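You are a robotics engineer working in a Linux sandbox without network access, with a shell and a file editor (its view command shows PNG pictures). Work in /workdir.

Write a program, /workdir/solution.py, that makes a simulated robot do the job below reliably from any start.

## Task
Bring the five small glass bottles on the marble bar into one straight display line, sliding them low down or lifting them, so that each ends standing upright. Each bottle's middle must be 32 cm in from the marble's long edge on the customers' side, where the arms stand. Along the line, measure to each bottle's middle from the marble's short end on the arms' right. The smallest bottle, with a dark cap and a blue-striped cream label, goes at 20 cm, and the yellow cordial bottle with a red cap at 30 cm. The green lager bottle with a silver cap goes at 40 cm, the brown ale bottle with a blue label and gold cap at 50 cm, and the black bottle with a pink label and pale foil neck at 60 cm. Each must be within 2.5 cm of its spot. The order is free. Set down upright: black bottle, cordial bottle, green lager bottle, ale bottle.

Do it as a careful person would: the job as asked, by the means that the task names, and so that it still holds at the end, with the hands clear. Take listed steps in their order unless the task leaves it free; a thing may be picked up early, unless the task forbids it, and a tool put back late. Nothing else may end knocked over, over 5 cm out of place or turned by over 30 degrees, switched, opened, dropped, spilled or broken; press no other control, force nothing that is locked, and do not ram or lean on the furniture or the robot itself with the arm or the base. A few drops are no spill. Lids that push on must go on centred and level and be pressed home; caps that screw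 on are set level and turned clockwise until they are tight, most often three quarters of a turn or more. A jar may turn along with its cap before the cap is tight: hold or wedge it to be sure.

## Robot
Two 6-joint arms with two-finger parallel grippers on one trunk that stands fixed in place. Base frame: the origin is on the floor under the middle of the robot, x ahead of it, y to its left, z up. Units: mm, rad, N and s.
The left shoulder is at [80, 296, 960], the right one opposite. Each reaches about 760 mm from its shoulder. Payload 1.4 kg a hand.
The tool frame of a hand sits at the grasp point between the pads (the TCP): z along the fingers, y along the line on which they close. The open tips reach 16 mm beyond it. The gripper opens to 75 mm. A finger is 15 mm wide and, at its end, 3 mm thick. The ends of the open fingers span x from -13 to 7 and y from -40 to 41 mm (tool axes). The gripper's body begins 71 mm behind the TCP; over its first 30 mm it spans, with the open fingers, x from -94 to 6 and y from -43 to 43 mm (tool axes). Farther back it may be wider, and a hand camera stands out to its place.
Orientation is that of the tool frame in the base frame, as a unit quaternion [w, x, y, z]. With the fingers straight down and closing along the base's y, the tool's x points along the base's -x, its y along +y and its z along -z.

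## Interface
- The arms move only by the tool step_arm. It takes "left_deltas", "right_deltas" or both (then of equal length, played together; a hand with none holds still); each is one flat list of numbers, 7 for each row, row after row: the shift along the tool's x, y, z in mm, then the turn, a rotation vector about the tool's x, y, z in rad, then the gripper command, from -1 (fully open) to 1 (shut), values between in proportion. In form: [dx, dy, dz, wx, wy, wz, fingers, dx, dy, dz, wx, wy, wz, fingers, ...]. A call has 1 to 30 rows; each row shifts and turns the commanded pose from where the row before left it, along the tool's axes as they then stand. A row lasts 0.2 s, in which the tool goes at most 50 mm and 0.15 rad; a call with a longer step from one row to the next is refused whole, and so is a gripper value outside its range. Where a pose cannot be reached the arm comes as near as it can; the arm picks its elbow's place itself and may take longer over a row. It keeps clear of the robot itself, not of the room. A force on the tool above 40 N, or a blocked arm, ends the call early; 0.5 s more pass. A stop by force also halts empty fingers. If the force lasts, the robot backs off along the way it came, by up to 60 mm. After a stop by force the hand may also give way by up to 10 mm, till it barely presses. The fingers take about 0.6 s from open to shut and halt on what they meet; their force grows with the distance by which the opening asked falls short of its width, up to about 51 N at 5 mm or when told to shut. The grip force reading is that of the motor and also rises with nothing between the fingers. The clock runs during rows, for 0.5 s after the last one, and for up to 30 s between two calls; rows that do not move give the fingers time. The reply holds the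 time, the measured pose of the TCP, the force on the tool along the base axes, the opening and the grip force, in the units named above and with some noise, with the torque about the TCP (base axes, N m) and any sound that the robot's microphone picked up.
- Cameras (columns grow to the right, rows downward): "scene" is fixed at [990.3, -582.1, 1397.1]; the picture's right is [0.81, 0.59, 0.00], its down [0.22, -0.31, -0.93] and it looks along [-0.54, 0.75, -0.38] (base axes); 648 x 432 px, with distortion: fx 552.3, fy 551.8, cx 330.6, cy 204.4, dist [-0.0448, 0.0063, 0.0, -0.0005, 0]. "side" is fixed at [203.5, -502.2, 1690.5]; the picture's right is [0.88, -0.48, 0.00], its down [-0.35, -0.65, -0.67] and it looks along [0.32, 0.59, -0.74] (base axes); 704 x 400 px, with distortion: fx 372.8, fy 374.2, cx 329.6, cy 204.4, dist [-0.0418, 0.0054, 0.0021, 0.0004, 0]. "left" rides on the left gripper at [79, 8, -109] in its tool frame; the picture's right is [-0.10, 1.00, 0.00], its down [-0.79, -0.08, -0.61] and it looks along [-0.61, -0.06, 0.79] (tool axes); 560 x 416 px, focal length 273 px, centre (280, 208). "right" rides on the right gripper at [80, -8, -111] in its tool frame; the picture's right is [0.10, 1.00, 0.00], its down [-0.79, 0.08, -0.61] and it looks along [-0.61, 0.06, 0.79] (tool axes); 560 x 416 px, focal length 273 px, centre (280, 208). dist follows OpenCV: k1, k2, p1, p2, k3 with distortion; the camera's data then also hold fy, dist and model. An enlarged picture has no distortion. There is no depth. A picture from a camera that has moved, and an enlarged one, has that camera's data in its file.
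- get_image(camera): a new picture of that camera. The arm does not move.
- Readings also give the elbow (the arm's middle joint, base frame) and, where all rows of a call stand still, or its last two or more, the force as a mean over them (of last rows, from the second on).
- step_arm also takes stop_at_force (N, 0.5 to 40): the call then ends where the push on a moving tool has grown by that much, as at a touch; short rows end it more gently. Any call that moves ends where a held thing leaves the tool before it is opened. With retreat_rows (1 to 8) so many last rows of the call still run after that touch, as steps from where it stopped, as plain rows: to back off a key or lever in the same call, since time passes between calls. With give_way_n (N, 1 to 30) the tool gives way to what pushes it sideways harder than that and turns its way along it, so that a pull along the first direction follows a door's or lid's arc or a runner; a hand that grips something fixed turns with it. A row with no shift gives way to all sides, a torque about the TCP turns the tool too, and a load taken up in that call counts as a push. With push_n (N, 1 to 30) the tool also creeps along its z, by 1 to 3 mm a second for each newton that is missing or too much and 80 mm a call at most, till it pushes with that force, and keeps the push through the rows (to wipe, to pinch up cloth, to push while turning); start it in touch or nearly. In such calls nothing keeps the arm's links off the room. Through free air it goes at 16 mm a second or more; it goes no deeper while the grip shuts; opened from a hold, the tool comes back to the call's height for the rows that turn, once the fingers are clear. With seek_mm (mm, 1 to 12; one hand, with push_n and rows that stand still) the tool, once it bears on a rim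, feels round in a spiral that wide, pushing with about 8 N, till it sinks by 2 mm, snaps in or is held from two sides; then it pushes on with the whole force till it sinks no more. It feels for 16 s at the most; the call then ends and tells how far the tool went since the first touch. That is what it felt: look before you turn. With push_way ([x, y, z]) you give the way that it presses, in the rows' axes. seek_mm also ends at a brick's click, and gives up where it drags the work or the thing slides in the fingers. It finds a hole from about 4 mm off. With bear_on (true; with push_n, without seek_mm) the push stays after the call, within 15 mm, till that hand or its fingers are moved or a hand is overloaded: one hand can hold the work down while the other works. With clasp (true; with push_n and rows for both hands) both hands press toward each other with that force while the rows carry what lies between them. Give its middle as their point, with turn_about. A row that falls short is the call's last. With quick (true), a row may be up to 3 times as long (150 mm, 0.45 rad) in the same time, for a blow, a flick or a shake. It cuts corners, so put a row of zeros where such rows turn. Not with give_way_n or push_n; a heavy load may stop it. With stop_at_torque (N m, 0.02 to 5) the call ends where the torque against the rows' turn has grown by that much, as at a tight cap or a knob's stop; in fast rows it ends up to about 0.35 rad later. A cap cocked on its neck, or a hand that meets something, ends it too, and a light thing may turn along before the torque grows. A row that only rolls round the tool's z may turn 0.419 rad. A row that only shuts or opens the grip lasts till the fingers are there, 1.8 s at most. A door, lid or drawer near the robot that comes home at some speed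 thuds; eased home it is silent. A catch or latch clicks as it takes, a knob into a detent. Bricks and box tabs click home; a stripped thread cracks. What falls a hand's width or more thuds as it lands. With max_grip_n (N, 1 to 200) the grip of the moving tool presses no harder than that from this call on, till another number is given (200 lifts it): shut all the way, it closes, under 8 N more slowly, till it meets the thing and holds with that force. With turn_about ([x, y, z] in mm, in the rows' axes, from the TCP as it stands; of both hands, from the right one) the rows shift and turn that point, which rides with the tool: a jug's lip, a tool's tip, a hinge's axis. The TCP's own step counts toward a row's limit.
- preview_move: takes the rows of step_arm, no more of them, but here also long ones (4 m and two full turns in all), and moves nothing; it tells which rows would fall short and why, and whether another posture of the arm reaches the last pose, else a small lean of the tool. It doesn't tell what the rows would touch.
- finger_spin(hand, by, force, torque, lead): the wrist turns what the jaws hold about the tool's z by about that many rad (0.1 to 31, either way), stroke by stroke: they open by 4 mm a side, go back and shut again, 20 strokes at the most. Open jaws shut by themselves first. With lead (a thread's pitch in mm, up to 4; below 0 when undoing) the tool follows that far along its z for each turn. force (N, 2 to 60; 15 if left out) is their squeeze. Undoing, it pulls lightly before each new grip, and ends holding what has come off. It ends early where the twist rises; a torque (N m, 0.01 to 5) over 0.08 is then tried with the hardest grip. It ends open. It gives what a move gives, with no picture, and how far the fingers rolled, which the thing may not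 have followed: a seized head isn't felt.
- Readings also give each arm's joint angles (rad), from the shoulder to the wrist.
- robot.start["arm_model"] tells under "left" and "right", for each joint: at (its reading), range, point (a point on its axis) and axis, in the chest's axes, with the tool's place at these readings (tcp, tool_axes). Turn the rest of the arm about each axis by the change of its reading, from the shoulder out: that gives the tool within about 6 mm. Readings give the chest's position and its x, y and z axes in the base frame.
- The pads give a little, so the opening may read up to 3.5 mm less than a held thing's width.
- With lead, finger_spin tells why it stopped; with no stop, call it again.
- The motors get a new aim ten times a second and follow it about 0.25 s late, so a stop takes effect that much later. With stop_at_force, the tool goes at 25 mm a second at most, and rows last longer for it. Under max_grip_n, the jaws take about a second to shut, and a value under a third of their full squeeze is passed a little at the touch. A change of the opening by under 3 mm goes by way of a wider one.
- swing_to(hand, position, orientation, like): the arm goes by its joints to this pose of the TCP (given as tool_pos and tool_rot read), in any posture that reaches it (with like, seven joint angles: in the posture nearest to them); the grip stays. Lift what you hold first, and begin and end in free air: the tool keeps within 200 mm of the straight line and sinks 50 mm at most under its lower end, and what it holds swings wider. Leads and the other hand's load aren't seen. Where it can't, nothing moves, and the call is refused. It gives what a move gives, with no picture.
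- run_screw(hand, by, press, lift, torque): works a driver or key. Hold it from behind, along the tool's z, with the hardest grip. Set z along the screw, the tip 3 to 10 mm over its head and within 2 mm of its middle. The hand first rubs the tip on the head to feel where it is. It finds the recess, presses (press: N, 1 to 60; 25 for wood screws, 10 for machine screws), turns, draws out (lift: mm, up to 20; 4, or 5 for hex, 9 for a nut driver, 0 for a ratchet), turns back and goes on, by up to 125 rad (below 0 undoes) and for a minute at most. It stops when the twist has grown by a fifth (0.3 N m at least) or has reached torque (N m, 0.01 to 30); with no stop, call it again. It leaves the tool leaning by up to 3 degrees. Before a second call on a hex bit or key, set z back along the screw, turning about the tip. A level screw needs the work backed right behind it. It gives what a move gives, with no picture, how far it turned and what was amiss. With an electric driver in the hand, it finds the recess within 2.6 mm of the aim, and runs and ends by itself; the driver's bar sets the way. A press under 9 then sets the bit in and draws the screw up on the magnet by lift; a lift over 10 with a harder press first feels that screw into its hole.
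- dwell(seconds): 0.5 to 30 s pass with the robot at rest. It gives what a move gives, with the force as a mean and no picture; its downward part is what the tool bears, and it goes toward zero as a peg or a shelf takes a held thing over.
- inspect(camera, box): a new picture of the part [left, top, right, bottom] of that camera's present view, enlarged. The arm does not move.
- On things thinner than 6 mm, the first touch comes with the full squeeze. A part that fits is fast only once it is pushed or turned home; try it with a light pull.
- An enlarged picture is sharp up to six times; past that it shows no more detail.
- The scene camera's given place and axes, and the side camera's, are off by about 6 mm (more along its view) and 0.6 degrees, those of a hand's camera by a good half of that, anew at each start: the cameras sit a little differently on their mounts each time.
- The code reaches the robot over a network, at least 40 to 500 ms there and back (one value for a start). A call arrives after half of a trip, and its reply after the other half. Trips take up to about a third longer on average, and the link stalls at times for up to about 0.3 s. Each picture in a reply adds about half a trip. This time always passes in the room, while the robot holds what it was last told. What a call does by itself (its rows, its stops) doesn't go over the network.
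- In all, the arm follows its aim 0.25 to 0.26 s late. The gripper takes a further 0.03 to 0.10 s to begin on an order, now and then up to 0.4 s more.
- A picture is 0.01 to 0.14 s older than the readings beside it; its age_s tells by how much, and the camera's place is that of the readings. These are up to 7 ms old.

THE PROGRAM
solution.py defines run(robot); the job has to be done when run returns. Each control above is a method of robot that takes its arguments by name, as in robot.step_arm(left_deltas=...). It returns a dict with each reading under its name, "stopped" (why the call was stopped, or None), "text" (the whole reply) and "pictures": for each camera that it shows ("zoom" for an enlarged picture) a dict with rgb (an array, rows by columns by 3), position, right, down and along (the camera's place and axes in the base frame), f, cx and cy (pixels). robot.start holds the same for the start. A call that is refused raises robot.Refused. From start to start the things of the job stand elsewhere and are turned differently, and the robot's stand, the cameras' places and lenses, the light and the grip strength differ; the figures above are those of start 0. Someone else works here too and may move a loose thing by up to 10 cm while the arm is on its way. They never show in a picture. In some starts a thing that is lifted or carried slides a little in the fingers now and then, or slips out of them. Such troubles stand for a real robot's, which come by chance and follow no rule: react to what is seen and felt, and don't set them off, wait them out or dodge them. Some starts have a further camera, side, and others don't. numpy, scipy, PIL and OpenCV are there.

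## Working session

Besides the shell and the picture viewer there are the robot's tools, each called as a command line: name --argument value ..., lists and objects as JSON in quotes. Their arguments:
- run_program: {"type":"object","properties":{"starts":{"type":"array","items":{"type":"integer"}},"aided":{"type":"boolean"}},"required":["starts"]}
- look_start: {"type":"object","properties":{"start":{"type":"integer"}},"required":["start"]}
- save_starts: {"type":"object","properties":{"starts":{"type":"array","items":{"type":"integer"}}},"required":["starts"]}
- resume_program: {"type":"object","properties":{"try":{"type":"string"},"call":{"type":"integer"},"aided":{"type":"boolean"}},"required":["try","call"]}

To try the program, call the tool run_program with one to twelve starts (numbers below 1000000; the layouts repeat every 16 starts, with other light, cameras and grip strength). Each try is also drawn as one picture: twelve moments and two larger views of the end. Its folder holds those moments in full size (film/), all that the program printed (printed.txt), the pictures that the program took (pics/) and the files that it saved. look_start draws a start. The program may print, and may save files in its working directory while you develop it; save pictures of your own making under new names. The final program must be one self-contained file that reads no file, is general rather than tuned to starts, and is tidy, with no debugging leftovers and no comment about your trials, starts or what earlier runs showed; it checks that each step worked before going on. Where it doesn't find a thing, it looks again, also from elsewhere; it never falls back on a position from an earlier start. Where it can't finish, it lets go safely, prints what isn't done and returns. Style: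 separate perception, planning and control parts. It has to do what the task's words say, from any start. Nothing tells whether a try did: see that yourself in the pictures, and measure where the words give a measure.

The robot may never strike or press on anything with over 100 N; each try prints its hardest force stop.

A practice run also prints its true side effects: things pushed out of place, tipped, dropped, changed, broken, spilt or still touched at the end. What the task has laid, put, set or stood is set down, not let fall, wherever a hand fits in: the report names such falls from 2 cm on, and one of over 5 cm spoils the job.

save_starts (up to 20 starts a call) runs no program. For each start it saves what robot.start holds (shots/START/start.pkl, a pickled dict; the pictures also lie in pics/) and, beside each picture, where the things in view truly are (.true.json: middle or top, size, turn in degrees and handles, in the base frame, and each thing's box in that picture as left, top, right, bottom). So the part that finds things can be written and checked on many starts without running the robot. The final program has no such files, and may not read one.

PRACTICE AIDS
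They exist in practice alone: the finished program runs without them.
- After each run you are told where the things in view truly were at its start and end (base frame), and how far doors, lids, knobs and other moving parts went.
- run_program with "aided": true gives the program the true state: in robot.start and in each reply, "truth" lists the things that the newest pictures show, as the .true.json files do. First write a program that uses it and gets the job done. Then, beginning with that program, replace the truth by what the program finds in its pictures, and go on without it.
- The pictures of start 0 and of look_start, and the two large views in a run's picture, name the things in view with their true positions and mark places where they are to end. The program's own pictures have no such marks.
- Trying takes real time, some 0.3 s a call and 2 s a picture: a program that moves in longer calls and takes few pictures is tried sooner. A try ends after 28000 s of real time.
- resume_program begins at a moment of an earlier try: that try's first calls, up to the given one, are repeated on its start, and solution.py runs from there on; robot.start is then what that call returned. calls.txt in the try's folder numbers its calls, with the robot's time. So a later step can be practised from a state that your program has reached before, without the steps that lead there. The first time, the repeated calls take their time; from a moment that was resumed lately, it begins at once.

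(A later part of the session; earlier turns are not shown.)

```bash
cd /workdir && ls -la . src dev runs | head -120 && cat dev/build.sh && cat src/00_head.py src/10_geom.py
```

```text
.:
total 72
drwxr-xr-x  8 agent agent  4096 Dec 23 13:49 .
drwxr-xr-x 22 root  root   4096 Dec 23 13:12 ..
drwxr-xr-x  2 agent agent  4096 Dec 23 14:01 dev
drwxr-xr-x  2 agent agent  4096 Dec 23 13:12 pics
drwxr-xr-x 29 agent agent  4096 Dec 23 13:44 runs
drwxr-xr-x 45 agent agent  4096 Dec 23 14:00 shots
-rw-r--r--  1 agent agent 38827 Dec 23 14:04 solution.py
drwxr-xr-x  2 agent agent  4096 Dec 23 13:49 src
drwxr-xr-x  3 agent agent  4096 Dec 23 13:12 start0

dev:
total 11232
drwxr-xr-x 2 agent agent    4096 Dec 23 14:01 .
drwxr-xr-x 8 agent agent    4096 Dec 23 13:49 ..
-rwxr-xr-x 1 agent agent     203 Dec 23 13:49 build.sh
-rw-r--r-- 1 agent agent    1635 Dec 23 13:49 calib.py
-rw-r--r-- 1 agent agent    2045 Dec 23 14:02 common.py
-rw-r--r-- 1 agent agent    1255 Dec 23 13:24 ex1.py
-rw-r--r-- 1 agent agent     728 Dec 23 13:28 ex2.py
-rw-r--r-- 1 agent agent     806 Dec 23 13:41 ex3.py
-rw-r--r-- 1 agent agent    3041 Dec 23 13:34 fit0.py
-rw-r--r-- 1 agent agent    4030 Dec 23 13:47 fit1.py
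-rw-r--r-- 1 agent agent    2391 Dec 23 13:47 fit2.py
-rw-r--r-- 1 agent agent    3410 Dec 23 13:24 kin0.py
-rw-r--r-- 1 agent agent 1814077 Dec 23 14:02 m1.png
-rw-r--r-- 1 agent agent 3381166 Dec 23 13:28 m2.png
-rw-r--r-- 1 agent agent 3633556 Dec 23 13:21 m3.png
-rw-r--r-- 1 agent agent    1092 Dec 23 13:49 mkbottles.py
-rw-r--r-- 1 agent agent     580 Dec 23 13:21 mont.py
-rw-r--r-- 1 agent agent  197514 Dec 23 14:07 poses.pkl
-rw-r--r-- 1 agent agent     608 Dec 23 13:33 r2.py
-rw-r--r-- 1 agent agent    1471 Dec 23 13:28 rect.py
-rw-r--r-- 1 agent agent 2347508 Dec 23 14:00 samples.pkl
-rw-r--r-- 1 agent agent   38827 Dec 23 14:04 sol.py
-rw-r--r-- 1 agent agent    2033 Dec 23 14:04 t1.py
-rw-r--r-- 1 agent agent     660 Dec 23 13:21 tab.py

runs:
total 116
drwxr-xr-x 29 agent agent 4096 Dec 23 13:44 .
drwxr-xr-x  8 agent agent 4096 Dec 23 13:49 ..
drwxr-xr-x  3 agent agent 4096 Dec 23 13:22 002_start9
drwxr-xr-x  4 agent agent 4096 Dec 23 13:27 003_start2
drwxr-xr-x  4 agent agent 4096 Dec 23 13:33 004_start2
drwxr-xr-x  4 agent agent 4096 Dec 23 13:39 005_start20
drwxr-xr-x  4 agent agent 4096 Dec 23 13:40 005_start21
drwxr-xr-x  4 agent agent 4096 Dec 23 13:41 005_start22
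drwxr-xr-x  4 agent agent 4096 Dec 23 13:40 005_start23
drwxr-xr-x  4 agent agent 4096 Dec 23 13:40 005_start24
drwxr-xr-x  4 agent agent 4096 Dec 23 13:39 005_start25
drwxr-xr-x  4 agent agent 4096 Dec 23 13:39 005_start26
drwxr-xr-x  4 agent agent 4096 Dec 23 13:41 005_start27
drwxr-xr-x  4 agent agent 4096 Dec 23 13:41 005_start28
drwxr-xr-x  4 agent agent 4096 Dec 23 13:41 005_start29
drwxr-xr-x  4 agent agent 4096 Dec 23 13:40 005_start30
drwxr-xr-x  4 agent agent 4096 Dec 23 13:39 005_start31
drwxr-xr-x  4 agent agent 4096 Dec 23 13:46 006_start32
drwxr-xr-x  4 agent agent 4096 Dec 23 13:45 006_start33
drwxr-xr-x  4 agent agent 4096 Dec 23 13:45 006_start35
drwxr-xr-x  4 agent agent 4096 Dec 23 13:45 006_start36
drwxr-xr-x  4 agent agent 4096 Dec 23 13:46 006_start38
drwxr-xr-x  4 agent agent 4096 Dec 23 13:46 006_start39
drwxr-xr-x  4 agent agent 4096 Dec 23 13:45 006_start40
drwxr-xr-x  4 agent agent 4096 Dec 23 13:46 006_start41
drwxr-xr-x  4 agent agent 4096 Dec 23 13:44 006_start43
drwxr-xr-x  4 agent agent 4096 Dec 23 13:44 006_start44
drwxr-xr-x  4 agent agent 4096 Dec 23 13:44 006_start45
drwxr-xr-x  4 agent agent 4096 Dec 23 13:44 006_start46

src:
total 60
drwxr-xr-x 2 agent agent  4096 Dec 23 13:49 .
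drwxr-xr-x 8 agent agent  4096 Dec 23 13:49 ..
-rw-r--r-- 1 agent agent  1783 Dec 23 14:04 00_head.py
-rw-r--r-- 1 agent agent  1867 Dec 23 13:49 05_bottles.py
-rw-r--r-- 1 agent agent  6237 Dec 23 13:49 10_geom.py
-rw-r--r-- 1 agent agent 28892 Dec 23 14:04 20_percept.py
-rw-r--r-- 1 agent agent    48 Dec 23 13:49 90_debug.py
#!/bin/bash
# usage: build.sh [final]
cd /workdir
if [ "$1" = final ]; then cat src/[0-8]*.py | grep -v '^ *trace(' > solution.py; else cat src/[0-9]*.py > solution.py; fi
cat src/[0-9]*.py > dev/sol.py
"""Line up five bottles on a marble bar with two light arms.

Perception fits one model (bar, bottles, camera poses, arm errors) to all pictures.
Planning picks the order, the arm and a clear, low path for each bottle.
Control runs these moves step by step and checks each by sight and feel.
Lengths are in mm and angles in rad, in the base frame unless said otherwise.
"""
import heapq
import itertools
from dataclasses import dataclass

import cv2
import numpy as np
from scipy import ndimage
from scipy.linalg import block_diag
from scipy.spatial.transform import Rotation

# ======================================================================================
# The job and its things
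# ======================================================================================

DEG = np.pi / 180
UP = np.array([0.0, 0.0, 1.0])

LINE_INSET = 320.0
TOLERANCE = 25.0
BAR_HEIGHT = 945.0
BAR_DEPTH = 770.0
BAR_THICKNESS = 30.0


@dataclass(frozen=True, eq=False)
class Bottle:
    """A bottle: its spot along the line, its (height, radius) profile and its looks.

    The colours of glass, label band and top are Gaussian mixtures with rows of
    (weight, three means, three spreads) over the features of `colour_features`.
    """
    name: str
    along: float
    profile: tuple
    label_band: tuple
    top_from: float
    colours: tuple

    @property
    def height(self):
        return self.profile[-1][0]

    @property
    def radius(self):
        return self.profile[1][1]

    def radius_at(self, z):
        return np.interp(z, *zip(*self.profile))

    def part_at(self, z):
        """Index into `colours` for each height."""
        on_label = (z > self.label_band[0]) & (z < self.label_band[1])
        return np.where(z > self.top_from, 2, on_label.astype(int))


# ======================================================================================
# Geometry of the robot
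# ======================================================================================

HANDS = ("left", "right")
JOINT_AXES = (2, 1, 1, 1, 0, 2)
LINKS = np.array([(20, 0, 0), (0, 0, 264), (-60, 0, 245), (0, 0, 74), (0, 0, 0), (44, 0, 166.3)])
UPPER_ARM = LINKS[1, 2]
FOREARM = np.linalg.norm(LINKS[2])
ELBOW_STRAIGHT = np.arctan2(-LINKS[2, 0], LINKS[2, 2])
FULL_OPENING = 75.0


def mirrored(points):
    """The points of one finger, followed by those of the other."""
    points = np.array(points, float)
    other = points.copy()
    other[:, 1] *= -1
    return np.vstack([points, other])


FINGER_HULL = np.array([(6, 37, 16), (6, 41, 16), (-4, 37, 16), (6, 67, -55), (6, 67, -72),
                        (6, 38, -72), (-94, 67, -58), (-94, 37, -58)], float)
PALM_HULL = np.array(list(itertools.product((6, -94), (-45, 45), (-60, -100))), float)
# Balls (x, y, z, radius) that cover the robot, by link; link 6 is the tool.
ARM_BALLS = {
    1: np.array([(0, 0, z, 40) for z in (60, 110, 160, 210)], float),
    2: np.array([(0, 0, 0, 50), (-50, 0, 45, 48)]
                + [(-60, 0, z, 37) for z in (90, 130, 170, 210)], float),
    3: np.array([(0, 0, 0, 44), (-35, 0, 30, 40), (-65, 0, 74, 44)], float),
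    6: np.array([(-44, 0, z, 33) for z in (-105, -130, -155, -180)]
                + [(x, 0, -121, 16) for x in (5, 30, 55)] + [(84, 0, -120, 24)], float),
}
OPEN_JAWS = np.vstack([
    mirrored([(4, 39, 15, 1.5), (4, 39.5, 2, 2), (-14, 39.5, 2, 2), (3, 41, -12, 3.5),
              (-24, 41, -12, 3.5), (0, 45, -27, 6), (-34, 45, -29, 6), (-2, 51, -42, 8),
              (-46, 51, -45, 8), (0, 61, -57, 6), (0, 62, -68, 6), (-30, 61, -62, 8),
              (-60, 61, -62, 8), (-88, 61, -62, 8), (0, 38, -86, 8), (-88, 38, -86, 8)]),
    [(x, y, -68, 8) for x in (-2, -45, -88) for y in (-40, -20, 0, 20, 40)]])


def unit(v):
    return v / np.linalg.norm(v, axis=-1, keepdims=True)


def turn(axis, angle):
    """Rotation matrices about a coordinate axis, for any array of angles."""
    angle = np.asarray(angle, float)
    i, j = (axis + 1) % 3, (axis + 2) % 3
    rot = np.zeros(angle.shape + (3, 3))
    rot[..., axis, axis] = 1
    rot[..., i, i] = rot[..., j, j] = np.cos(angle)
    rot[..., j, i] = np.sin(angle)
    rot[..., i, j] = -np.sin(angle)
    return rot


def from_rotvec(vector):
    return Rotation.from_rotvec(vector).as_matrix()


def to_rotvec(rot):
    return Rotation.from_matrix(rot).as_rotvec()


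def heading(yaw):
    return turn(2, yaw)[..., 0]


def link_frames(base, joints):
    """(origin, rotation) of the six links and of the tool."""
    joints = np.asarray(joints, float)
    origin, rot, frames = np.broadcast_to(base, joints.shape[:-1] + (3,)), np.eye(3), []
    for k, (axis, link) in enumerate(zip(JOINT_AXES, LINKS)):
        rot = rot @ turn(axis, joints[..., k])
        frames.append((origin, rot))
        origin = origin + rot @ link
    return frames + [(origin, rot)]


def solve_joints(base, position, rot):
    """Joint angles for tool poses; the elbow comes out straight where a pose is too far."""
    wrist = position - rot @ LINKS[5] - base
    swing = np.arctan2(wrist[..., 1], wrist[..., 0])
    local = turn(2, -swing) @ rot
    lean = np.arctan2(local[..., 0, 2], local[..., 2, 2]) % (2 * np.pi)
    out = np.hypot(wrist[..., 0], wrist[..., 1]) - LINKS[0, 0] - LINKS[3, 2] * np.sin(lean)
    up = wrist[..., 2] - LINKS[3, 2] * np.cos(lean)
    cosine = (out ** 2 + up ** 2 - UPPER_ARM ** 2 - FOREARM ** 2) / (2 * UPPER_ARM * FOREARM)
    bend = np.arccos(np.clip(cosine, -1, 1))
    shoulder = np.arctan2(out, up) - np.arctan2(FOREARM * np.sin(bend),
                                                UPPER_ARM + FOREARM * np.cos(bend))
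    elbow = bend + ELBOW_STRAIGHT
    return np.stack([swing, shoulder, elbow, lean - shoulder - elbow,
                     -np.arcsin(np.clip(local[..., 1, 2], -1, 1)),
                     np.arctan2(local[..., 1, 0], local[..., 1, 1])], -1)


def arm_balls(frames, jaws=True):
    """Centres and radii of the balls that cover an arm, with or without its open jaws."""
    groups = list(ARM_BALLS.items()) + ([(6, OPEN_JAWS)] if jaws else [])
    centres = [frames[k][0][..., None, :] + balls[:, :3] @ np.swapaxes(frames[k][1], -1, -2)
               for k, balls in groups]
    return np.concatenate(centres, -2), np.concatenate([balls[:, 3] for _, balls in groups])


class ArmModel:
    """An arm as its motors read it. Joint angles are signed alike for both arms."""

    def __init__(self, hand, start):
        model = start["arm_model"][hand]
        self.hand = hand
        self.inward = 1.0 if hand == "right" else -1.0
        self.base = np.array([*model["point"][0][:2], model["point"][1][2]])
        self.base += np.round(start["chest position"])
        ends = np.array([self.from_reading(end) for end in np.transpose(model["range"])])
        self.low, self.high = ends.min(0), ends.max(0)
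        position, rot = self.pose(self.from_reading(model["at"]))
        eye, axes = picture_pose(start["pictures"][hand])
        self.mount = rot.T @ (eye - position), rot.T @ axes

    def from_reading(self, angles):
        return self.sided([*np.take(angles, (0, 1, 3, 4)), angles[5] - np.pi / 2, angles[6]])

    def sided(self, joints):
        """A posture of the right arm, mirrored if this is the left one."""
        return np.array(joints, float) * (self.inward, 1, 1, 1, self.inward, self.inward)

    def pose(self, joints):
        return link_frames(self.base, joints)[6]

    def joints_in_reply(self, reply):
        rot = Rotation.from_quat(np.roll(reply[self.hand + "_tool_rot"], -1)).as_matrix()
        return solve_joints(self.base, np.array(reply[self.hand + "_tool_pos"], float), rot)

    def joints_in_picture(self, picture):
        eye, axes = picture_pose(picture)
        rot = axes @ self.mount[1].T
        return solve_joints(self.base, eye - rot @ self.mount[0], rot)


def picture_pose(picture):
    axes = np.stack([picture["right"], picture["down"], picture["along"]], 1)
    return np.array(picture["position"], float), Rotation.from_matrix(axes).as_matrix()
```

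```bash
cd /workdir && cat src/20_percept.py src/90_debug.py; head -c 2500 src/05_bottles.py
```

```text
# ======================================================================================
# Perception
# ======================================================================================

# Edges of the open jaws that a hand camera sees against the room: two ends, outward side.
JAW_EDGES = (((-6, 37.5, 12), (-24, 37.5, -9), -1), ((-24, 37.5, -9), (-48, 40, -36), -1),
             ((6, 40.3, 12), (6, 43, -8), 1), ((6, 46.5, -18), (6, 63, -50), 1))
GRID_STEP = 6.0
CANDIDATES = 10
FOUND_SCORE = 0.5
STAY_BONUS = 0.4


class World:
    """A Gaussian belief about the bar, the bottles and the errors of cameras and arms."""

    def __init__(self, start):
        self.arms = {hand: ArmModel(hand, start) for hand in HANDS}
        self.fixed_cameras = [name for name in start["pictures"] if name not in HANDS]
        # For each block of unknowns: its spread at first, and its drift between looks.
        blocks = {"bar": ([100, 100, 3, 1 * DEG], [0.1, 0.1, 0, 0]), "depth": ([10], [0])}
        for bottle in BOTTLES:
            blocks[bottle] = [100, 100], [2, 2]
        for name in self.fixed_cameras:
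            blocks[name] = [7] * 3 + [0.6 * DEG] * 3, [0.2] * 3 + [0.01 * DEG] * 3
        for hand in HANDS:
            blocks[hand, "offset"] = np.array([0.5, 0.4, 0.5, 2, 2, 2]) * DEG, [0.06 * DEG] * 6
            blocks[hand, "sag"] = [0.5 * DEG] * 3, [0.03 * DEG] * 3
            blocks[hand, "base"] = [5] * 3, [0.6] * 3
            blocks[hand, "mount"] = [3] * 3 + [0.4 * DEG] * 3, [0.05] * 3 + [0.01 * DEG] * 3
        ends = np.cumsum([len(spread) for spread, _ in blocks.values()])
        self.index = {key: slice(end - len(blocks[key][0]), end) for key, end in zip(blocks, ends)}
        self.mean = np.zeros(ends[-1])
        self.cov = np.diag(np.concatenate([spread for spread, _ in blocks.values()]) ** 2)
        self.drift = np.diag(np.concatenate([drift for _, drift in blocks.values()]) ** 2)
        self["bar"][2], self["depth"][0] = BAR_HEIGHT, BAR_DEPTH
        self.bar_found = False
        self.standing = []

    def __getitem__(self, key):
        return self.mean[self.index[key]]

    def put(self, bottle, place, spread):
        """Forget what was known of a bottle and take it to stand about here."""
        block = self.index[bottle]
        self.mean[block] = place[:2]
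        self.cov[block, :] = self.cov[:, block] = 0
        self.cov[block, block] = np.eye(2) * spread ** 2
        self.standing = [b for b in BOTTLES if b is bottle or b in self.standing]

    @property
    def top(self):
        return self["bar"][2]

    def from_bar(self, points):
        """From (inward, along, up), measured from the bar's near right corner."""
        return self["bar"][:3] + np.asarray(points, float) @ turn(2, self["bar"][3]).T

    def to_bar(self, points):
        return (points - self["bar"][:3]) @ turn(2, self["bar"][3])

    def foot(self, bottle):
        return np.array([*self[bottle], self.top])

    def spot(self, bottle):
        return self.from_bar([LINE_INSET, bottle.along, 0])

    def miss(self, bottle):
        return np.linalg.norm(self.foot(bottle) - self.spot(bottle))

    def base(self, hand):
        return self.arms[hand].base + self[hand, "base"]

    @staticmethod
    def levers(joints):
        """How far the hand hangs out beyond each of the three lifting joints, in half metres."""
        angles = np.cumsum(joints[..., 1:4], -1) - (0, ELBOW_STRAIGHT, 0)
        spans = np.sin(angles) * (UPPER_ARM, FOREARM, 120)
        return np.cumsum(spans[..., ::-1], -1)[..., ::-1] / 500

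    def joint_error(self, hand, joints):
        error = np.zeros(np.shape(joints)) + self[hand, "offset"]
        error[..., 1:4] += self[hand, "sag"] * self.levers(joints)
        return error

    def true_joints(self, hand, read):
        return read + self.joint_error(hand, read)

    def read_joints(self, hand, true):
        return true - self.joint_error(hand, true)

    def frames(self, hand, read):
        return link_frames(self.base(hand), self.true_joints(hand, read))


class View:
    """One picture, with the camera's pose as the world's belief has it."""

    def __init__(self, world, name, picture, postures):
        self.world, self.name = world, name
        self.postures = dict(postures)
        if name in HANDS:
            self.postures[name] = world.arms[name].joints_in_picture(picture)
        self.given = picture_pose(picture)
        self.focal = np.array([picture["f"], picture.get("fy", picture["f"])], float)
        self.centre = np.array([picture["cx"], picture["cy"]], float) - 0.5
        self.dist = np.array(picture.get("dist", np.zeros(5)), float)
        self.rgb = cv2.GaussianBlur(np.asarray(picture["rgb"], np.float32), (0, 0), 0.7)
        self.tone = np.sqrt(self.rgb + 4)
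        self.wobble = np.zeros(6)
        self.follow_world()
        self.mask_robot()
        self.lines = self.find_lines()

    def follow_world(self):
        """Set eye and axes, and their derivatives by the world's and this view's unknowns."""
        world = self.world
        self.slope = np.zeros((6, len(world.mean)))
        if self.name in HANDS:
            hand, read = self.name, self.postures[self.name]
            frames = world.frames(hand, read)
            position, rot = self.tool = frames[6]
            mount, error = world.arms[hand].mount, world[hand, "mount"]
            eye = position + rot @ (mount[0] + error[:3])
            axes = rot @ from_rotvec(error[3:]) @ mount[1]
            screws = np.array([np.r_[np.cross(r[:, axis], eye - origin), r[:, axis]]
                               for (origin, r), axis in zip(frames, JOINT_AXES)]).T
            self.slope[:, world.index[hand, "offset"]] = screws
            self.slope[:, world.index[hand, "sag"]] = screws[:, 1:4] * world.levers(read)
            self.slope[:3, world.index[hand, "base"]] = np.eye(3)
            self.slope[:, world.index[hand, "mount"]] = block_diag(rot, rot)
            self.play = np.array([1.0] * 3 + [0.15 * DEG] * 3)
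        else:
            error = world[self.name]
            eye, axes = self.given[0] + error[:3], from_rotvec(error[3:]) @ self.given[1]
            self.tool = eye, axes
            self.slope[:, world.index[self.name]] = np.eye(6)
            self.play = np.array([0.7] * 3 + [0.04 * DEG] * 3)
        shift, twist = np.split(self.wobble * self.play, 2)
        twist = from_rotvec(twist)
        self.eye, self.axes = eye + shift, twist @ axes
        self.tool = self.eye + twist @ (self.tool[0] - eye), twist @ self.tool[1]

    def project(self, points):
        """Pixels and depths of points."""
        local = (points - self.eye) @ self.axes
        depth = local[..., 2]
        flat = local[..., :2] / np.maximum(depth, 1)[..., None]
        if self.dist.any():
            k1, k2, p1, p2 = self.dist[:4]
            x, y = np.clip(flat[..., 0], -2, 2), np.clip(flat[..., 1], -2, 2)
            r2 = x * x + y * y
            gain = 1 + r2 * (k1 + k2 * r2) + 2 * (p1 * y + p2 * x)
            flat = np.stack([x * gain + p2 * r2, y * gain + p1 * r2], -1)
        return np.clip(flat * self.focal + self.centre, -9e3, 9e3).astype(np.float32), depth

    @staticmethod
    def sample(image, pixels, mode=cv2.INTER_LINEAR):
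        values = cv2.remap(image, pixels.reshape(-1, pixels.shape[-2], 2), None, mode,
                           borderMode=cv2.BORDER_REPLICATE)
        return values.reshape(pixels.shape[:-1] + image.shape[2:])

    def mask_robot(self):
        """Note for each pixel how far one can see before the robot is in the way."""
        shapes = []
        for hand, read in self.postures.items():
            frames = self.world.frames(hand, read)
            position, rot = frames[6]
            for hull in (FINGER_HULL, FINGER_HULL * (1, -1, 1), PALM_HULL):
                pixels, depth = self.project(position + hull @ rot.T)
                if depth.min() > 10:
                    shapes.append((depth.min(), pixels))
            if hand != self.name:
                ring = heading(np.linspace(0, 2 * np.pi, 12, endpoint=False)) @ self.axes.T
                for centre, radius in zip(*arm_balls(frames, jaws=False)):
                    pixels, depth = self.project(centre + radius * ring)
                    if depth[0] > 2 * radius:
                        shapes.append((depth[0], pixels))
        free = np.full(self.rgb.shape[:2], 1e5, np.float32)
        for depth, pixels in sorted(shapes, key=lambda shape: -shape[0]):
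            cv2.fillConvexPoly(free, cv2.convexHull(pixels.astype(np.int32)), float(depth))
        free[[0, -1]] = free[:, [0, -1]] = 0
        self.free_depth = cv2.erode(free, np.ones((7, 7)))

    def sees(self, pixels, depth):
        return (depth > 30) & (depth < self.sample(self.free_depth, pixels, cv2.INTER_NEAREST))

    def find_lines(self):
        """Straight edges: normal of the plane through each, ray to its middle, length."""
        grey = np.uint8(255 * (self.rgb.mean(2) / 255) ** 0.6)
        found = cv2.createLineSegmentDetector(0, 1.0).detect(grey)[0]
        ends = np.zeros((0, 2, 2)) if found is None else found.reshape(-1, 2, 2).astype(float)
        length = np.linalg.norm(ends[:, 0] - ends[:, 1], axis=1)
        column, row = np.clip(ends.mean(1), 0, np.array(grey.shape[::-1]) - 1).astype(int).T
        keep = (length > 18) & (self.free_depth[row, column] > 1e4)
        if not keep.any():
            return np.zeros((0, 3)), np.zeros((0, 3)), np.zeros(0)
        flat = (ends[keep] - self.centre) / self.focal
        flat = cv2.undistortPoints(flat.reshape(-1, 1, 2), np.eye(3), self.dist).reshape(-1, 2, 2)
        rays = unit(np.dstack([flat, np.ones(flat.shape[:2])]))
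        return unit(np.cross(rays[:, 0], rays[:, 1])), unit(rays.sum(1)), length[keep]

    def line_misfit(self, axes):
        """Angle of each line against each room axis, for camera axes given in the room."""
        normals, rays, _ = self.lines
        return np.abs(axes @ normals.T) / np.sqrt(1.02 - (axes @ rays.T) ** 2)

    def squareness(self, axes):
        """Length of the lines that run with the room's axes."""
        return np.exp(-0.5 * (self.line_misfit(axes).min(-2) / 0.018) ** 2) @ self.lines[2]

    def edge_offsets(self, points, normals, window):
        """Along each normal: pixels to the best edge within the window, its weight, mm a pixel."""
        shift = self.project(points + normals)[0] - self.project(points)[0]
        scale = 1 / np.maximum(np.linalg.norm(shift, axis=1), 1e-3)
        steps = np.arange(-window - 1, window + 1.1, 0.5)
        probes = points[:, None] + normals[:, None] * (scale[:, None] * steps)[..., None]
        colours = self.sample(self.rgb, self.project(probes)[0])
        contrast = np.linalg.norm(colours[:, 2:] - colours[:, :-2], axis=2)
        contrast /= 2 * np.sqrt(colours.mean((1, 2)) + 8)[:, None]
        before, here, after = contrast[:, :-2], contrast[:, 1:-1], contrast[:, 2:]
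        peaks = here * ((here >= before) & (here >= after))
        best = (np.sqrt(peaks) * np.exp(-0.5 * (steps[2:-2] / window) ** 2)).argmax(1)
        at = np.arange(len(points)), best
        curve = np.minimum(before[at] - 2 * here[at] + after[at], -1e-6)
        offset = steps[2:-2][best] + np.clip(0.25 * (before[at] - after[at]) / curve, -0.25, 0.25)
        return offset, np.clip(peaks[at] - 0.2, 0, 1) ** 2, scale


def bottle_outline(bottle, feet, eye, spacing):
    """Points and normals of a bottle's silhouette as seen from an eye, for each foot."""
    feet = np.asarray(feet)[..., None, :]
    to_eye = eye - feet
    front = unit(to_eye * (1, 1, 0))
    side = np.cross(UP, front)
    z = np.tile(np.arange(7, bottle.height - 3, spacing), 2)
    way = np.repeat([1, -1], len(z) // 2)
    radius = bottle.radius_at(z)
    flare = (bottle.radius_at(z + 3) - bottle.radius_at(z - 3)) / 6
    cos = (radius + flare * (to_eye[..., 2] - z)) / np.linalg.norm(to_eye[..., :2], axis=-1)
    cos = np.clip(cos, -0.7, 0.7)
    out = cos[..., None] * front + (way * np.sqrt(1 - cos ** 2))[..., None] * side
    points = [feet + radius[:, None] * out + z[:, None] * UP]
    normals = [out - flare[:, None] * UP]
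    from_above = np.where(to_eye[..., 2:] > bottle.height, -1, 1)
    for level, rim, facing, vertical in ((1, bottle.radius - 1.5, 1, -1),
                                         (bottle.height, bottle.profile[-1][1], from_above, 1)):
        angles = np.linspace(-1.1, 1.1, 2 + int(2.2 * rim / spacing))[:, None]
        out = facing * np.cos(angles) * front + np.sin(angles) * side
        points.append(feet + rim * out + level * UP)
        normal = np.cross(np.cross(UP, out), points[-1] - eye)
        normals.append(normal * np.sign((normal * (out + vertical * UP)).sum(-1, keepdims=True)))
    return np.concatenate(points, -2), unit(np.concatenate(normals, -2))


def bottle_face(bottle, feet, eye):
    """Points spread over the side of a bottle that faces an eye, and their heights."""
    feet = np.asarray(feet)[..., None, :]
    front = unit((eye - feet) * (1, 1, 0))
    z, across = np.array([(z, across) for z in np.linspace(4, bottle.height - 4, 15)
                          for across in (-0.65, 0, 0.65)]).T
    out = np.sqrt(1 - across ** 2)[:, None] * front + across[:, None] * np.cross(UP, front)
    return feet + bottle.radius_at(z)[:, None] * out + z[:, None] * UP, z


def hidden_by(bottle, foot, eye, points, margin=0.0):
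    """Which points lie behind a standing bottle, as seen from an eye."""
    rays = points - eye
    run = np.linalg.norm(rays[..., :2], axis=-1) + 1e-6
    nearest = rays[..., :2] @ (foot - eye)[:2] / run
    hidden = np.zeros(run.shape, bool)
    for ahead in (-0.8, 0, 0.45):
        share = (nearest + ahead * bottle.radius) / run
        x, y, z = np.moveaxis(eye + share[..., None] * rays - foot, -1, 0)
        hidden |= ((share > 0) & (share < 1) & (z > -margin) & (z < bottle.height + margin)
                   & (np.hypot(x, y) < bottle.radius_at(z) + margin))
    return hidden


def straight_edge(first, last, outward, eye, spacing):
    """Points and silhouette normals along a straight edge."""
    count = max(2, int(np.linalg.norm(last - first) / spacing))
    points = first + (last - first) * ((np.arange(count) + 0.5) / count)[:, None]
    normals = unit(np.cross(last - first, points - eye))
    return points, normals * np.where(normals @ outward < 0, -1, 1)[:, None]


def line_terms(world, view, slack):
    """Residuals that ask the picture's straight edges to run with the room's axes."""
    normals, rays, length = view.lines
    room = turn(2, world["bar"][3])
    axis = room.T[view.line_misfit(room.T @ view.axes).argmin(0)]
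    normals, rays = normals @ view.axes.T, rays @ view.axes.T
    sigma = np.hypot(0.003, 1.5 / length ** 1.5 + 0.12 / length)
    sigma *= np.sqrt(1.02 - (rays * axis).sum(1) ** 2)
    residual = (normals * axis).sum(1) / sigma
    by_camera = np.hstack([0 * axis, np.cross(normals, axis)]) / sigma[:, None]
< truncated lines 298-313 >
...    for other in world.standing:
            if other is not thing:
                seen &= ~hidden_by(other, world.foot(other), view.eye, points, 4)
        if not seen.any():
            continue
        points, normals = points[seen], normals[seen]
        near = np.median(view.focal[0] / view.project(points)[1])
        reach = window * max(1, round(near))
        residual, weight, scale = view.edge_offsets(points, normals, reach)
        normals = normals / scale[:, None]
        by_camera = np.hstack([normals, np.cross(points - view.eye, normals)])
        by_world = by_camera @ view.slope
        by_bar = by_world[:, world.index["bar"]]
        by_world[:, world.index[thing]][:, :2] -= normals[:, :2]
        by_bar[:, 2] -= normals[:, 2]
        if thing == "bar":
            by_bar[:, 3] -= np.cross(points - world["bar"][:3], normals)[:, 2]
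            far = world.to_bar(points)[:, 0] > depth - 1
            by_world[:, world.index["depth"].start] -= far * (normals @ heading(world["bar"][3]))
        yield residual, by_world, by_camera * view.play, 0.3 * weight, 0.5 * reach


def jaw_terms(world, view, window):
    """Residuals that tie a hand camera to the open jaws in its own picture."""
    if view.name not in HANDS:
        return
    position, rot = view.tool
    edges = [straight_edge(position + rot @ (flip * np.array(a)),
                           position + rot @ (flip * np.array(b)),
                           rot[:, 1] * flip[1] * side, view.eye, 3)
             for a, b, side in JAW_EDGES for flip in np.array([(1, 1, 1), (1, -1, 1)])]
    points, normals = map(np.vstack, zip(*edges))
    residual, weight, scale = view.edge_offsets(points, normals, window)
    by_camera = np.hstack([normals, np.cross(points - view.eye, normals)]) / scale[:, None]
    by_world = np.zeros((len(points), len(world.mean)))
    mount = world.index[view.name, "mount"]
    by_world[:, mount] = by_camera @ view.slope[:, mount]
    yield residual, by_world, 0 * by_camera, 0.03 * weight, 0.5 * window


def fit(world, views, prior, windows):
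    """Move the belief from its prior to agree with the views; returns the new covariance."""
    size = len(prior)
    certainty = block_diag(np.linalg.inv(world.cov), np.eye(6 * len(views)))
    for window in windows:
        rows = []
        for k, view in enumerate(views):
            for residual, by_world, by_view, weight, spread in itertools.chain(
                    line_terms(world, view, max(1, window / 3)),
                    outline_terms(world, view, window), jaw_terms(world, view, window)):
                slope = np.zeros((len(residual), len(certainty)))
                slope[:, :size], slope[:, size + 6 * k:size + 6 * k + 6] = by_world, by_view
                rows.append((residual, slope, weight, np.full(len(residual), spread)))
        residual, slope, weight, spread = map(np.concatenate, zip(*rows))
        pull = certainty @ np.concatenate([world.mean - prior] + [v.wobble for v in views])
        step = np.zeros(len(certainty))
        for slack in (2, 1.4, 1):
            trust = weight / (1 + ((residual + slope @ step) / (slack * spread)) ** 2) ** 2
            normal = slope.T @ (slope * trust[:, None]) + certainty
            step = -np.linalg.solve(normal, slope.T @ (trust * residual) + pull)
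        world.mean += step[:size]
        for view, change in zip(views, step[size:].reshape(-1, 6)):
            view.wobble += change
            view.follow_world()
    for view in views:
        view.mask_robot()
    return np.linalg.inv(normal)[:size, :size]


def square_up(world, views):
    """Find roughly how the room is turned, and how far each wrist is off its readings."""
    yaws = np.arange(-30, 30.1, 0.5) * DEG
    score = sum(v.squareness(turn(2, -yaws) @ v.axes) for v in views if v.name not in HANDS)
    world["bar"][3] = yaws[np.argmax((score + 1) * np.exp(-np.abs(yaws)))]
    room = turn(2, world["bar"][3])
    offsets = np.zeros((15 ** 3, 6))
    offsets[:, 3:] = np.array(list(itertools.product(range(-7, 8), repeat=3))) * DEG
    for hand in HANDS:
        arm = world.arms[hand]
        score = sum(v.squareness(room.T @ arm.pose(v.postures[hand] + offsets)[1] @ arm.mount[1])
                    for v in views if v.name == hand)
        likely = np.exp(-5 * (offsets ** 2).sum(1))
        world[hand, "offset"][:] = offsets[np.argmax((score + 1) * likely)]
    for view in views:
        view.follow_world()


def find_rim(world, views, inward, places, stretch):
    """Where across `inward` the bright slab begins, and how well that is seen."""
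    along = np.cross(UP, inward)
    points = places[:, None, None] * inward + stretch[:, None] * along + world.top * UP
    total = np.zeros(len(places))
    for view in views:
        grey, score = np.log(view.rgb.mean(2) + 10), 0
        facing = places > view.eye @ inward
        for drop, share in ((0, 1.0), (BAR_THICKNESS, 0.5 * facing)):
            pixels, depth = view.project(points - drop * UP)
            across = view.project(points - drop * UP + inward)[0] - pixels
            across = 2.5 * unit(across + np.float32(1e-6))
            inner, outer = view.sample(grey, pixels + across), view.sample(grey, pixels - across)
            bright = np.clip(2 * (inner - np.percentile(grey, 90)) + (3 if drop else 1.7), 0, 1)
            step = np.clip((inner - outer) / 0.25, -1, 1) * bright * view.sees(pixels, depth)
            score = score + share * step.mean(1)
        total += ndimage.gaussian_filter1d(ndimage.maximum_filter1d(score, 9), 3)
    return places[total.argmax()], total.max()


def find_bar(world, views):
    """Place the bar's near right corner from its long edge and its short end."""
    inward, along, _ = turn(2, world["bar"][3]).T
    edge, edge_score = find_rim(world, views, inward, np.arange(180.0, 620, 2),
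                                np.arange(-400.0, 700, 12))
    end, end_score = find_rim(world, views, along, np.arange(-900.0, 200, 2),
                              -edge - np.arange(10.0, BAR_DEPTH, 10))
    world["bar"][:2] = (edge * inward + end * along)[:2]
    world.bar_found = min(edge_score, end_score) > 0.6
    trace("bar", edge, edge_score, end, end_score)


def colour_features(world, view):
    """Brightness and two hues on a log scale, against the colour of the marble."""
    patch = np.stack(np.meshgrid(np.arange(20, 690, 20), np.arange(20, 950, 20), 0), -1)
    pixels, depth = view.project(world.from_bar(patch.reshape(-1, 3)))
    marble = view.sample(view.rgb, pixels)[view.sees(pixels, depth)]
    if len(marble) < 30:
        marble = view.rgb[view.rgb.sum(2) >= np.percentile(view.rgb.sum(2), 95)]
    marble = marble[np.argsort(marble.sum(1))[len(marble) // 2:len(marble) * 9 // 10]].mean(0)
    red, green, blue = np.moveaxis(np.log(view.rgb / (marble + 1) + 0.04), 2, 0)
    return np.dstack([(red + green + blue) / 3, red - green, green - blue])


class Evidence:
    """What one view says for or against a bottle standing at a place."""

    def __init__(self, world, view):
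        self.view = view
        low, size = np.array([-3.3, -1.8, -1.0]), np.array([0.12, 0.05, 0.05])
        shape = np.array([34, 72, 56])
        cells = np.clip((colour_features(world, view) - low) // size, 0, shape - 1).astype(int)
        cells = np.ravel_multi_index(np.moveaxis(cells, 2, 0), shape)
        count = np.bincount(cells[view.free_depth > 1e4], minlength=shape.prod()).reshape(shape)
        usual = ndimage.gaussian_filter(count / (count.sum() + 1) / size.prod(), 1.0) + 0.01
        levels = np.ix_(*[low[k] + size[k] * (np.arange(shape[k]) + 0.5) for k in range(3)])
        self.odds = {}
        for bottle in BOTTLES:
            ratios = np.stack([self.density(part, levels) / usual for part in bottle.colours], -1)
            table = np.log(0.15 + np.minimum(ratios, 15)).astype(np.float32)
            self.odds[bottle] = table.reshape(-1, 3)[cells]

    @staticmethod
    def density(mixture, levels):
        total = 0
        for weight, *row in mixture:
            for level, mean, spread in zip(levels, row[:3], row[3:]):
                weight = weight * np.exp(-0.5 * ((level - mean) / spread) ** 2) / (2.507 * spread)
            total = total + weight
        return total

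    def votes(self, bottle, feet):
        """Points on a bottle at each of the feet, and what each adds to its score."""
        view, odds = self.view, self.odds[bottle]
        face, heights = bottle_face(bottle, feet, view.eye)
        pixels, depth = view.project(face)
        colour = view.sample(odds, pixels)[..., np.arange(len(heights)), bottle.part_at(heights)]
        colour *= view.sees(pixels, depth) / len(heights)
        rim, normals = bottle_outline(bottle, feet, view.eye, 14)
        pixels, depth = view.project(rim)
        across = view.project(rim + 4 * normals)[0] - pixels
        step = view.sample(view.tone, pixels + across) - view.sample(view.tone, pixels - across)
        contrast = np.minimum(np.linalg.norm(step, axis=-1) / 2.5, 1) - 0.4
        beyond = np.maximum(view.sample(odds, pixels + 1.5 * across)[..., 0], 0)
        edge = (1.5 * contrast - 0.5 * beyond) * view.sees(pixels, depth) / rim.shape[-2]
        return np.concatenate([face, rim], -2), np.concatenate([colour, edge], -1)


def candidates(world, evidence, bottle, blur):
    """Likely feet of a bottle, and for each view the foot close by that suits it best."""
    grid = np.meshgrid(np.arange(15, 520, GRID_STEP), np.arange(12, 950, GRID_STEP), 0)
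    feet = world.from_bar(np.concatenate(grid, -1))
    maps = [e.votes(bottle, feet)[1].sum(-1) for e in evidence]
    reach = np.arange(-2 * blur, 2 * blur + 1)
    penalty = 0.06 * (reach[:, None] ** 2 + reach ** 2) / max(blur, 1) ** 2
    total = sum(ndimage.grey_dilation(m, structure=-penalty, mode="nearest") for m in maps)
    peaks = np.argwhere(total == ndimage.maximum_filter(total, 7))
    peaks = peaks[np.argsort(-total[tuple(peaks.T)])[:CANDIDATES]]
    per_view = []
    for score in maps:
        padded = np.pad(score, 2 * blur, constant_values=-9)
        best = [(padded[i:i + len(reach), j:j + len(reach)] - penalty).argmax() for i, j in peaks]
        cells = peaks + reach[np.transpose(np.unravel_index(best, penalty.shape))]
        per_view.append(feet[tuple(cells.T)])
    return feet[tuple(peaks.T)], np.array(per_view)


def find_bottles(world, views, blur):
    """The set of places that explains the views best: {bottle: (foot, score, stayed)}."""
    evidence = [Evidence(world, view) for view in views]
    places, shifted, votes, scores = [], [], [], []
    for bottle in BOTTLES:
        feet, per_view = candidates(world, evidence, bottle, blur)
        bonus = np.zeros(len(feet))
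        if bottle in world.standing:
            apart = np.linalg.norm(feet - world.foot(bottle), axis=1) > GRID_STEP
            feet = np.insert(feet[apart], 0, world.foot(bottle), 0)
            per_view = np.insert(per_view[:, apart], 0, world.foot(bottle), 1)
            bonus = np.insert(bonus[apart], 0, STAY_BONUS)
        places.append(feet)
        shifted.append(per_view)
        votes.append([e.votes(bottle, f) for e, f in zip(evidence, per_view)])
        scores.append(bonus + sum(vote.sum(-1) for _, vote in votes[-1]))
    choice = np.ix_(*[range(len(feet)) for feet in places])
    shares = [score[axis] for score, axis in zip(scores, choice)]
    for i, j in itertools.permutations(range(len(BOTTLES)), 2):
        gaps = np.linalg.norm(places[i][:, None] - places[j], axis=2)
        loss = 50.0 * (gaps < BOTTLES[i].radius + BOTTLES[j].radius - 12)
        for view, (points, vote), feet in zip(views, votes[i], shifted[j]):
            for k, foot in enumerate(feet):
                loss[:, k] += (vote * hidden_by(BOTTLES[j], foot, view.eye, points)).sum(1)
        shares[i] = shares[i] - loss[choice[i], choice[j]]
    total = sum(shares)
    best = np.unravel_index(total.argmax(), total.shape)
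    trace("found", total, best, places, shares)
    return {bottle: (places[i][best[i]], shares[i][best], bottle in world.standing and not best[i])
            for i, bottle in enumerate(BOTTLES)}


def understand(world, views):
    """Bring the belief up to date with new views."""
    first = not world.bar_found
    world.cov += world.drift
    prior = world.mean.copy()
    if first:
        square_up(world, views)
        prior[world.index["bar"]] = world["bar"]
        fit(world, views, prior, (12, 8, 5, 3))
        find_bar(world, views)
        if not world.bar_found:
            world.mean = prior
            return
        prior[world.index["bar"]][:2] = world["bar"][:2]
        fit(world, views, prior, (10, 6, 4, 3))
    for bottle, (foot, score, stayed) in find_bottles(world, views, blur=int(first)).items():
        if score < FOUND_SCORE:
            world.standing = [b for b in world.standing if b is not bottle]
        elif not stayed:
            world.put(bottle, foot, 8)
            prior[world.index[bottle]] = world[bottle]
    world.cov = fit(world, views, prior, (5, 4, 3, 2, 2))




TRACE = []
def trace(*a):
    TRACE.append(a)
LONGNECK = ((0, 27.5), (4, 30), (122, 30), (133, 27), (159, 16), (219, 13), (221, 15), (228, 13))
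BOTTLES = (
    Bottle(
        "small bottle", along=200, label_band=(7, 113), top_from=128,
        profile=((0, 22), (4, 24), (110, 24), (130, 17.5), (150, 15.3), (170, 14.8)),
        colours=(
            [(1.00, 0.00, 0.00, 0.00, 1.00, 1.00, 1.00)],
            [(1.00, 0.00, 0.00, 0.00, 1.00, 1.00, 1.00)],
            [(1.00, 0.00, 0.00, 0.00, 1.00, 1.00, 1.00)],
        )),
    Bottle(
        "cordial bottle", along=300, label_band=(16, 139), top_from=175,
        profile=((0, 25.5), (4, 28), (136, 28), (146, 25), (167, 16.5), (215, 14.8)),
        colours=(
            [(1.00, 0.00, 0.00, 0.00, 1.00, 1.00, 1.00)],
            [(1.00, 0.00, 0.00, 0.00, 1.00, 1.00, 1.00)],
            [(1.00, 0.00, 0.00, 0.00, 1.00, 1.00, 1.00)],
        )),
    Bottle(
        "lager bottle", along=400, label_band=(26, 98), top_from=219,
        profile=LONGNECK,
        colours=(
            [(1.00, 0.00, 0.00, 0.00, 1.00, 1.00, 1.00)],
            [(1.00, 0.00, 0.00, 0.00, 1.00, 1.00, 1.00)],
            [(1.00, 0.00, 0.00, 0.00, 1.00, 1.00, 1.00)],
        )),
    Bottle(
        "ale bottle", along=500, label_band=(26, 98), top_from=219,
        profile=LONGNECK,
        colours=(
            [(1.00, 0.00, 0.00, 0.00, 1.00, 1.00, 1.00)],
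            [(1.00, 0.00, 0.00, 0.00, 1.00, 1.00, 1.00)],
            [(1.00, 0.00, 0.00, 0.00, 1.00, 1.00, 1.00)],
        )),
    Bottle(
        "black bottle", along=600, label_band=(20, 85), top_from=175,
        profile=((0, 28.5), (4, 31), (112, 31), (132, 28.5), (176, 19.5), (234, 15), (250, 15.4)),
        colours=(
            [(1.00, 0.00, 0.00, 0.00, 1.00, 1.00, 1.00)],
            [(1.00, 0.00, 0.00, 0.00, 1.00, 1.00, 1.00)],
            [(1.00, 0.00, 0.00, 0.00, 1.00, 1.00, 1.00)],
        )),
)
```

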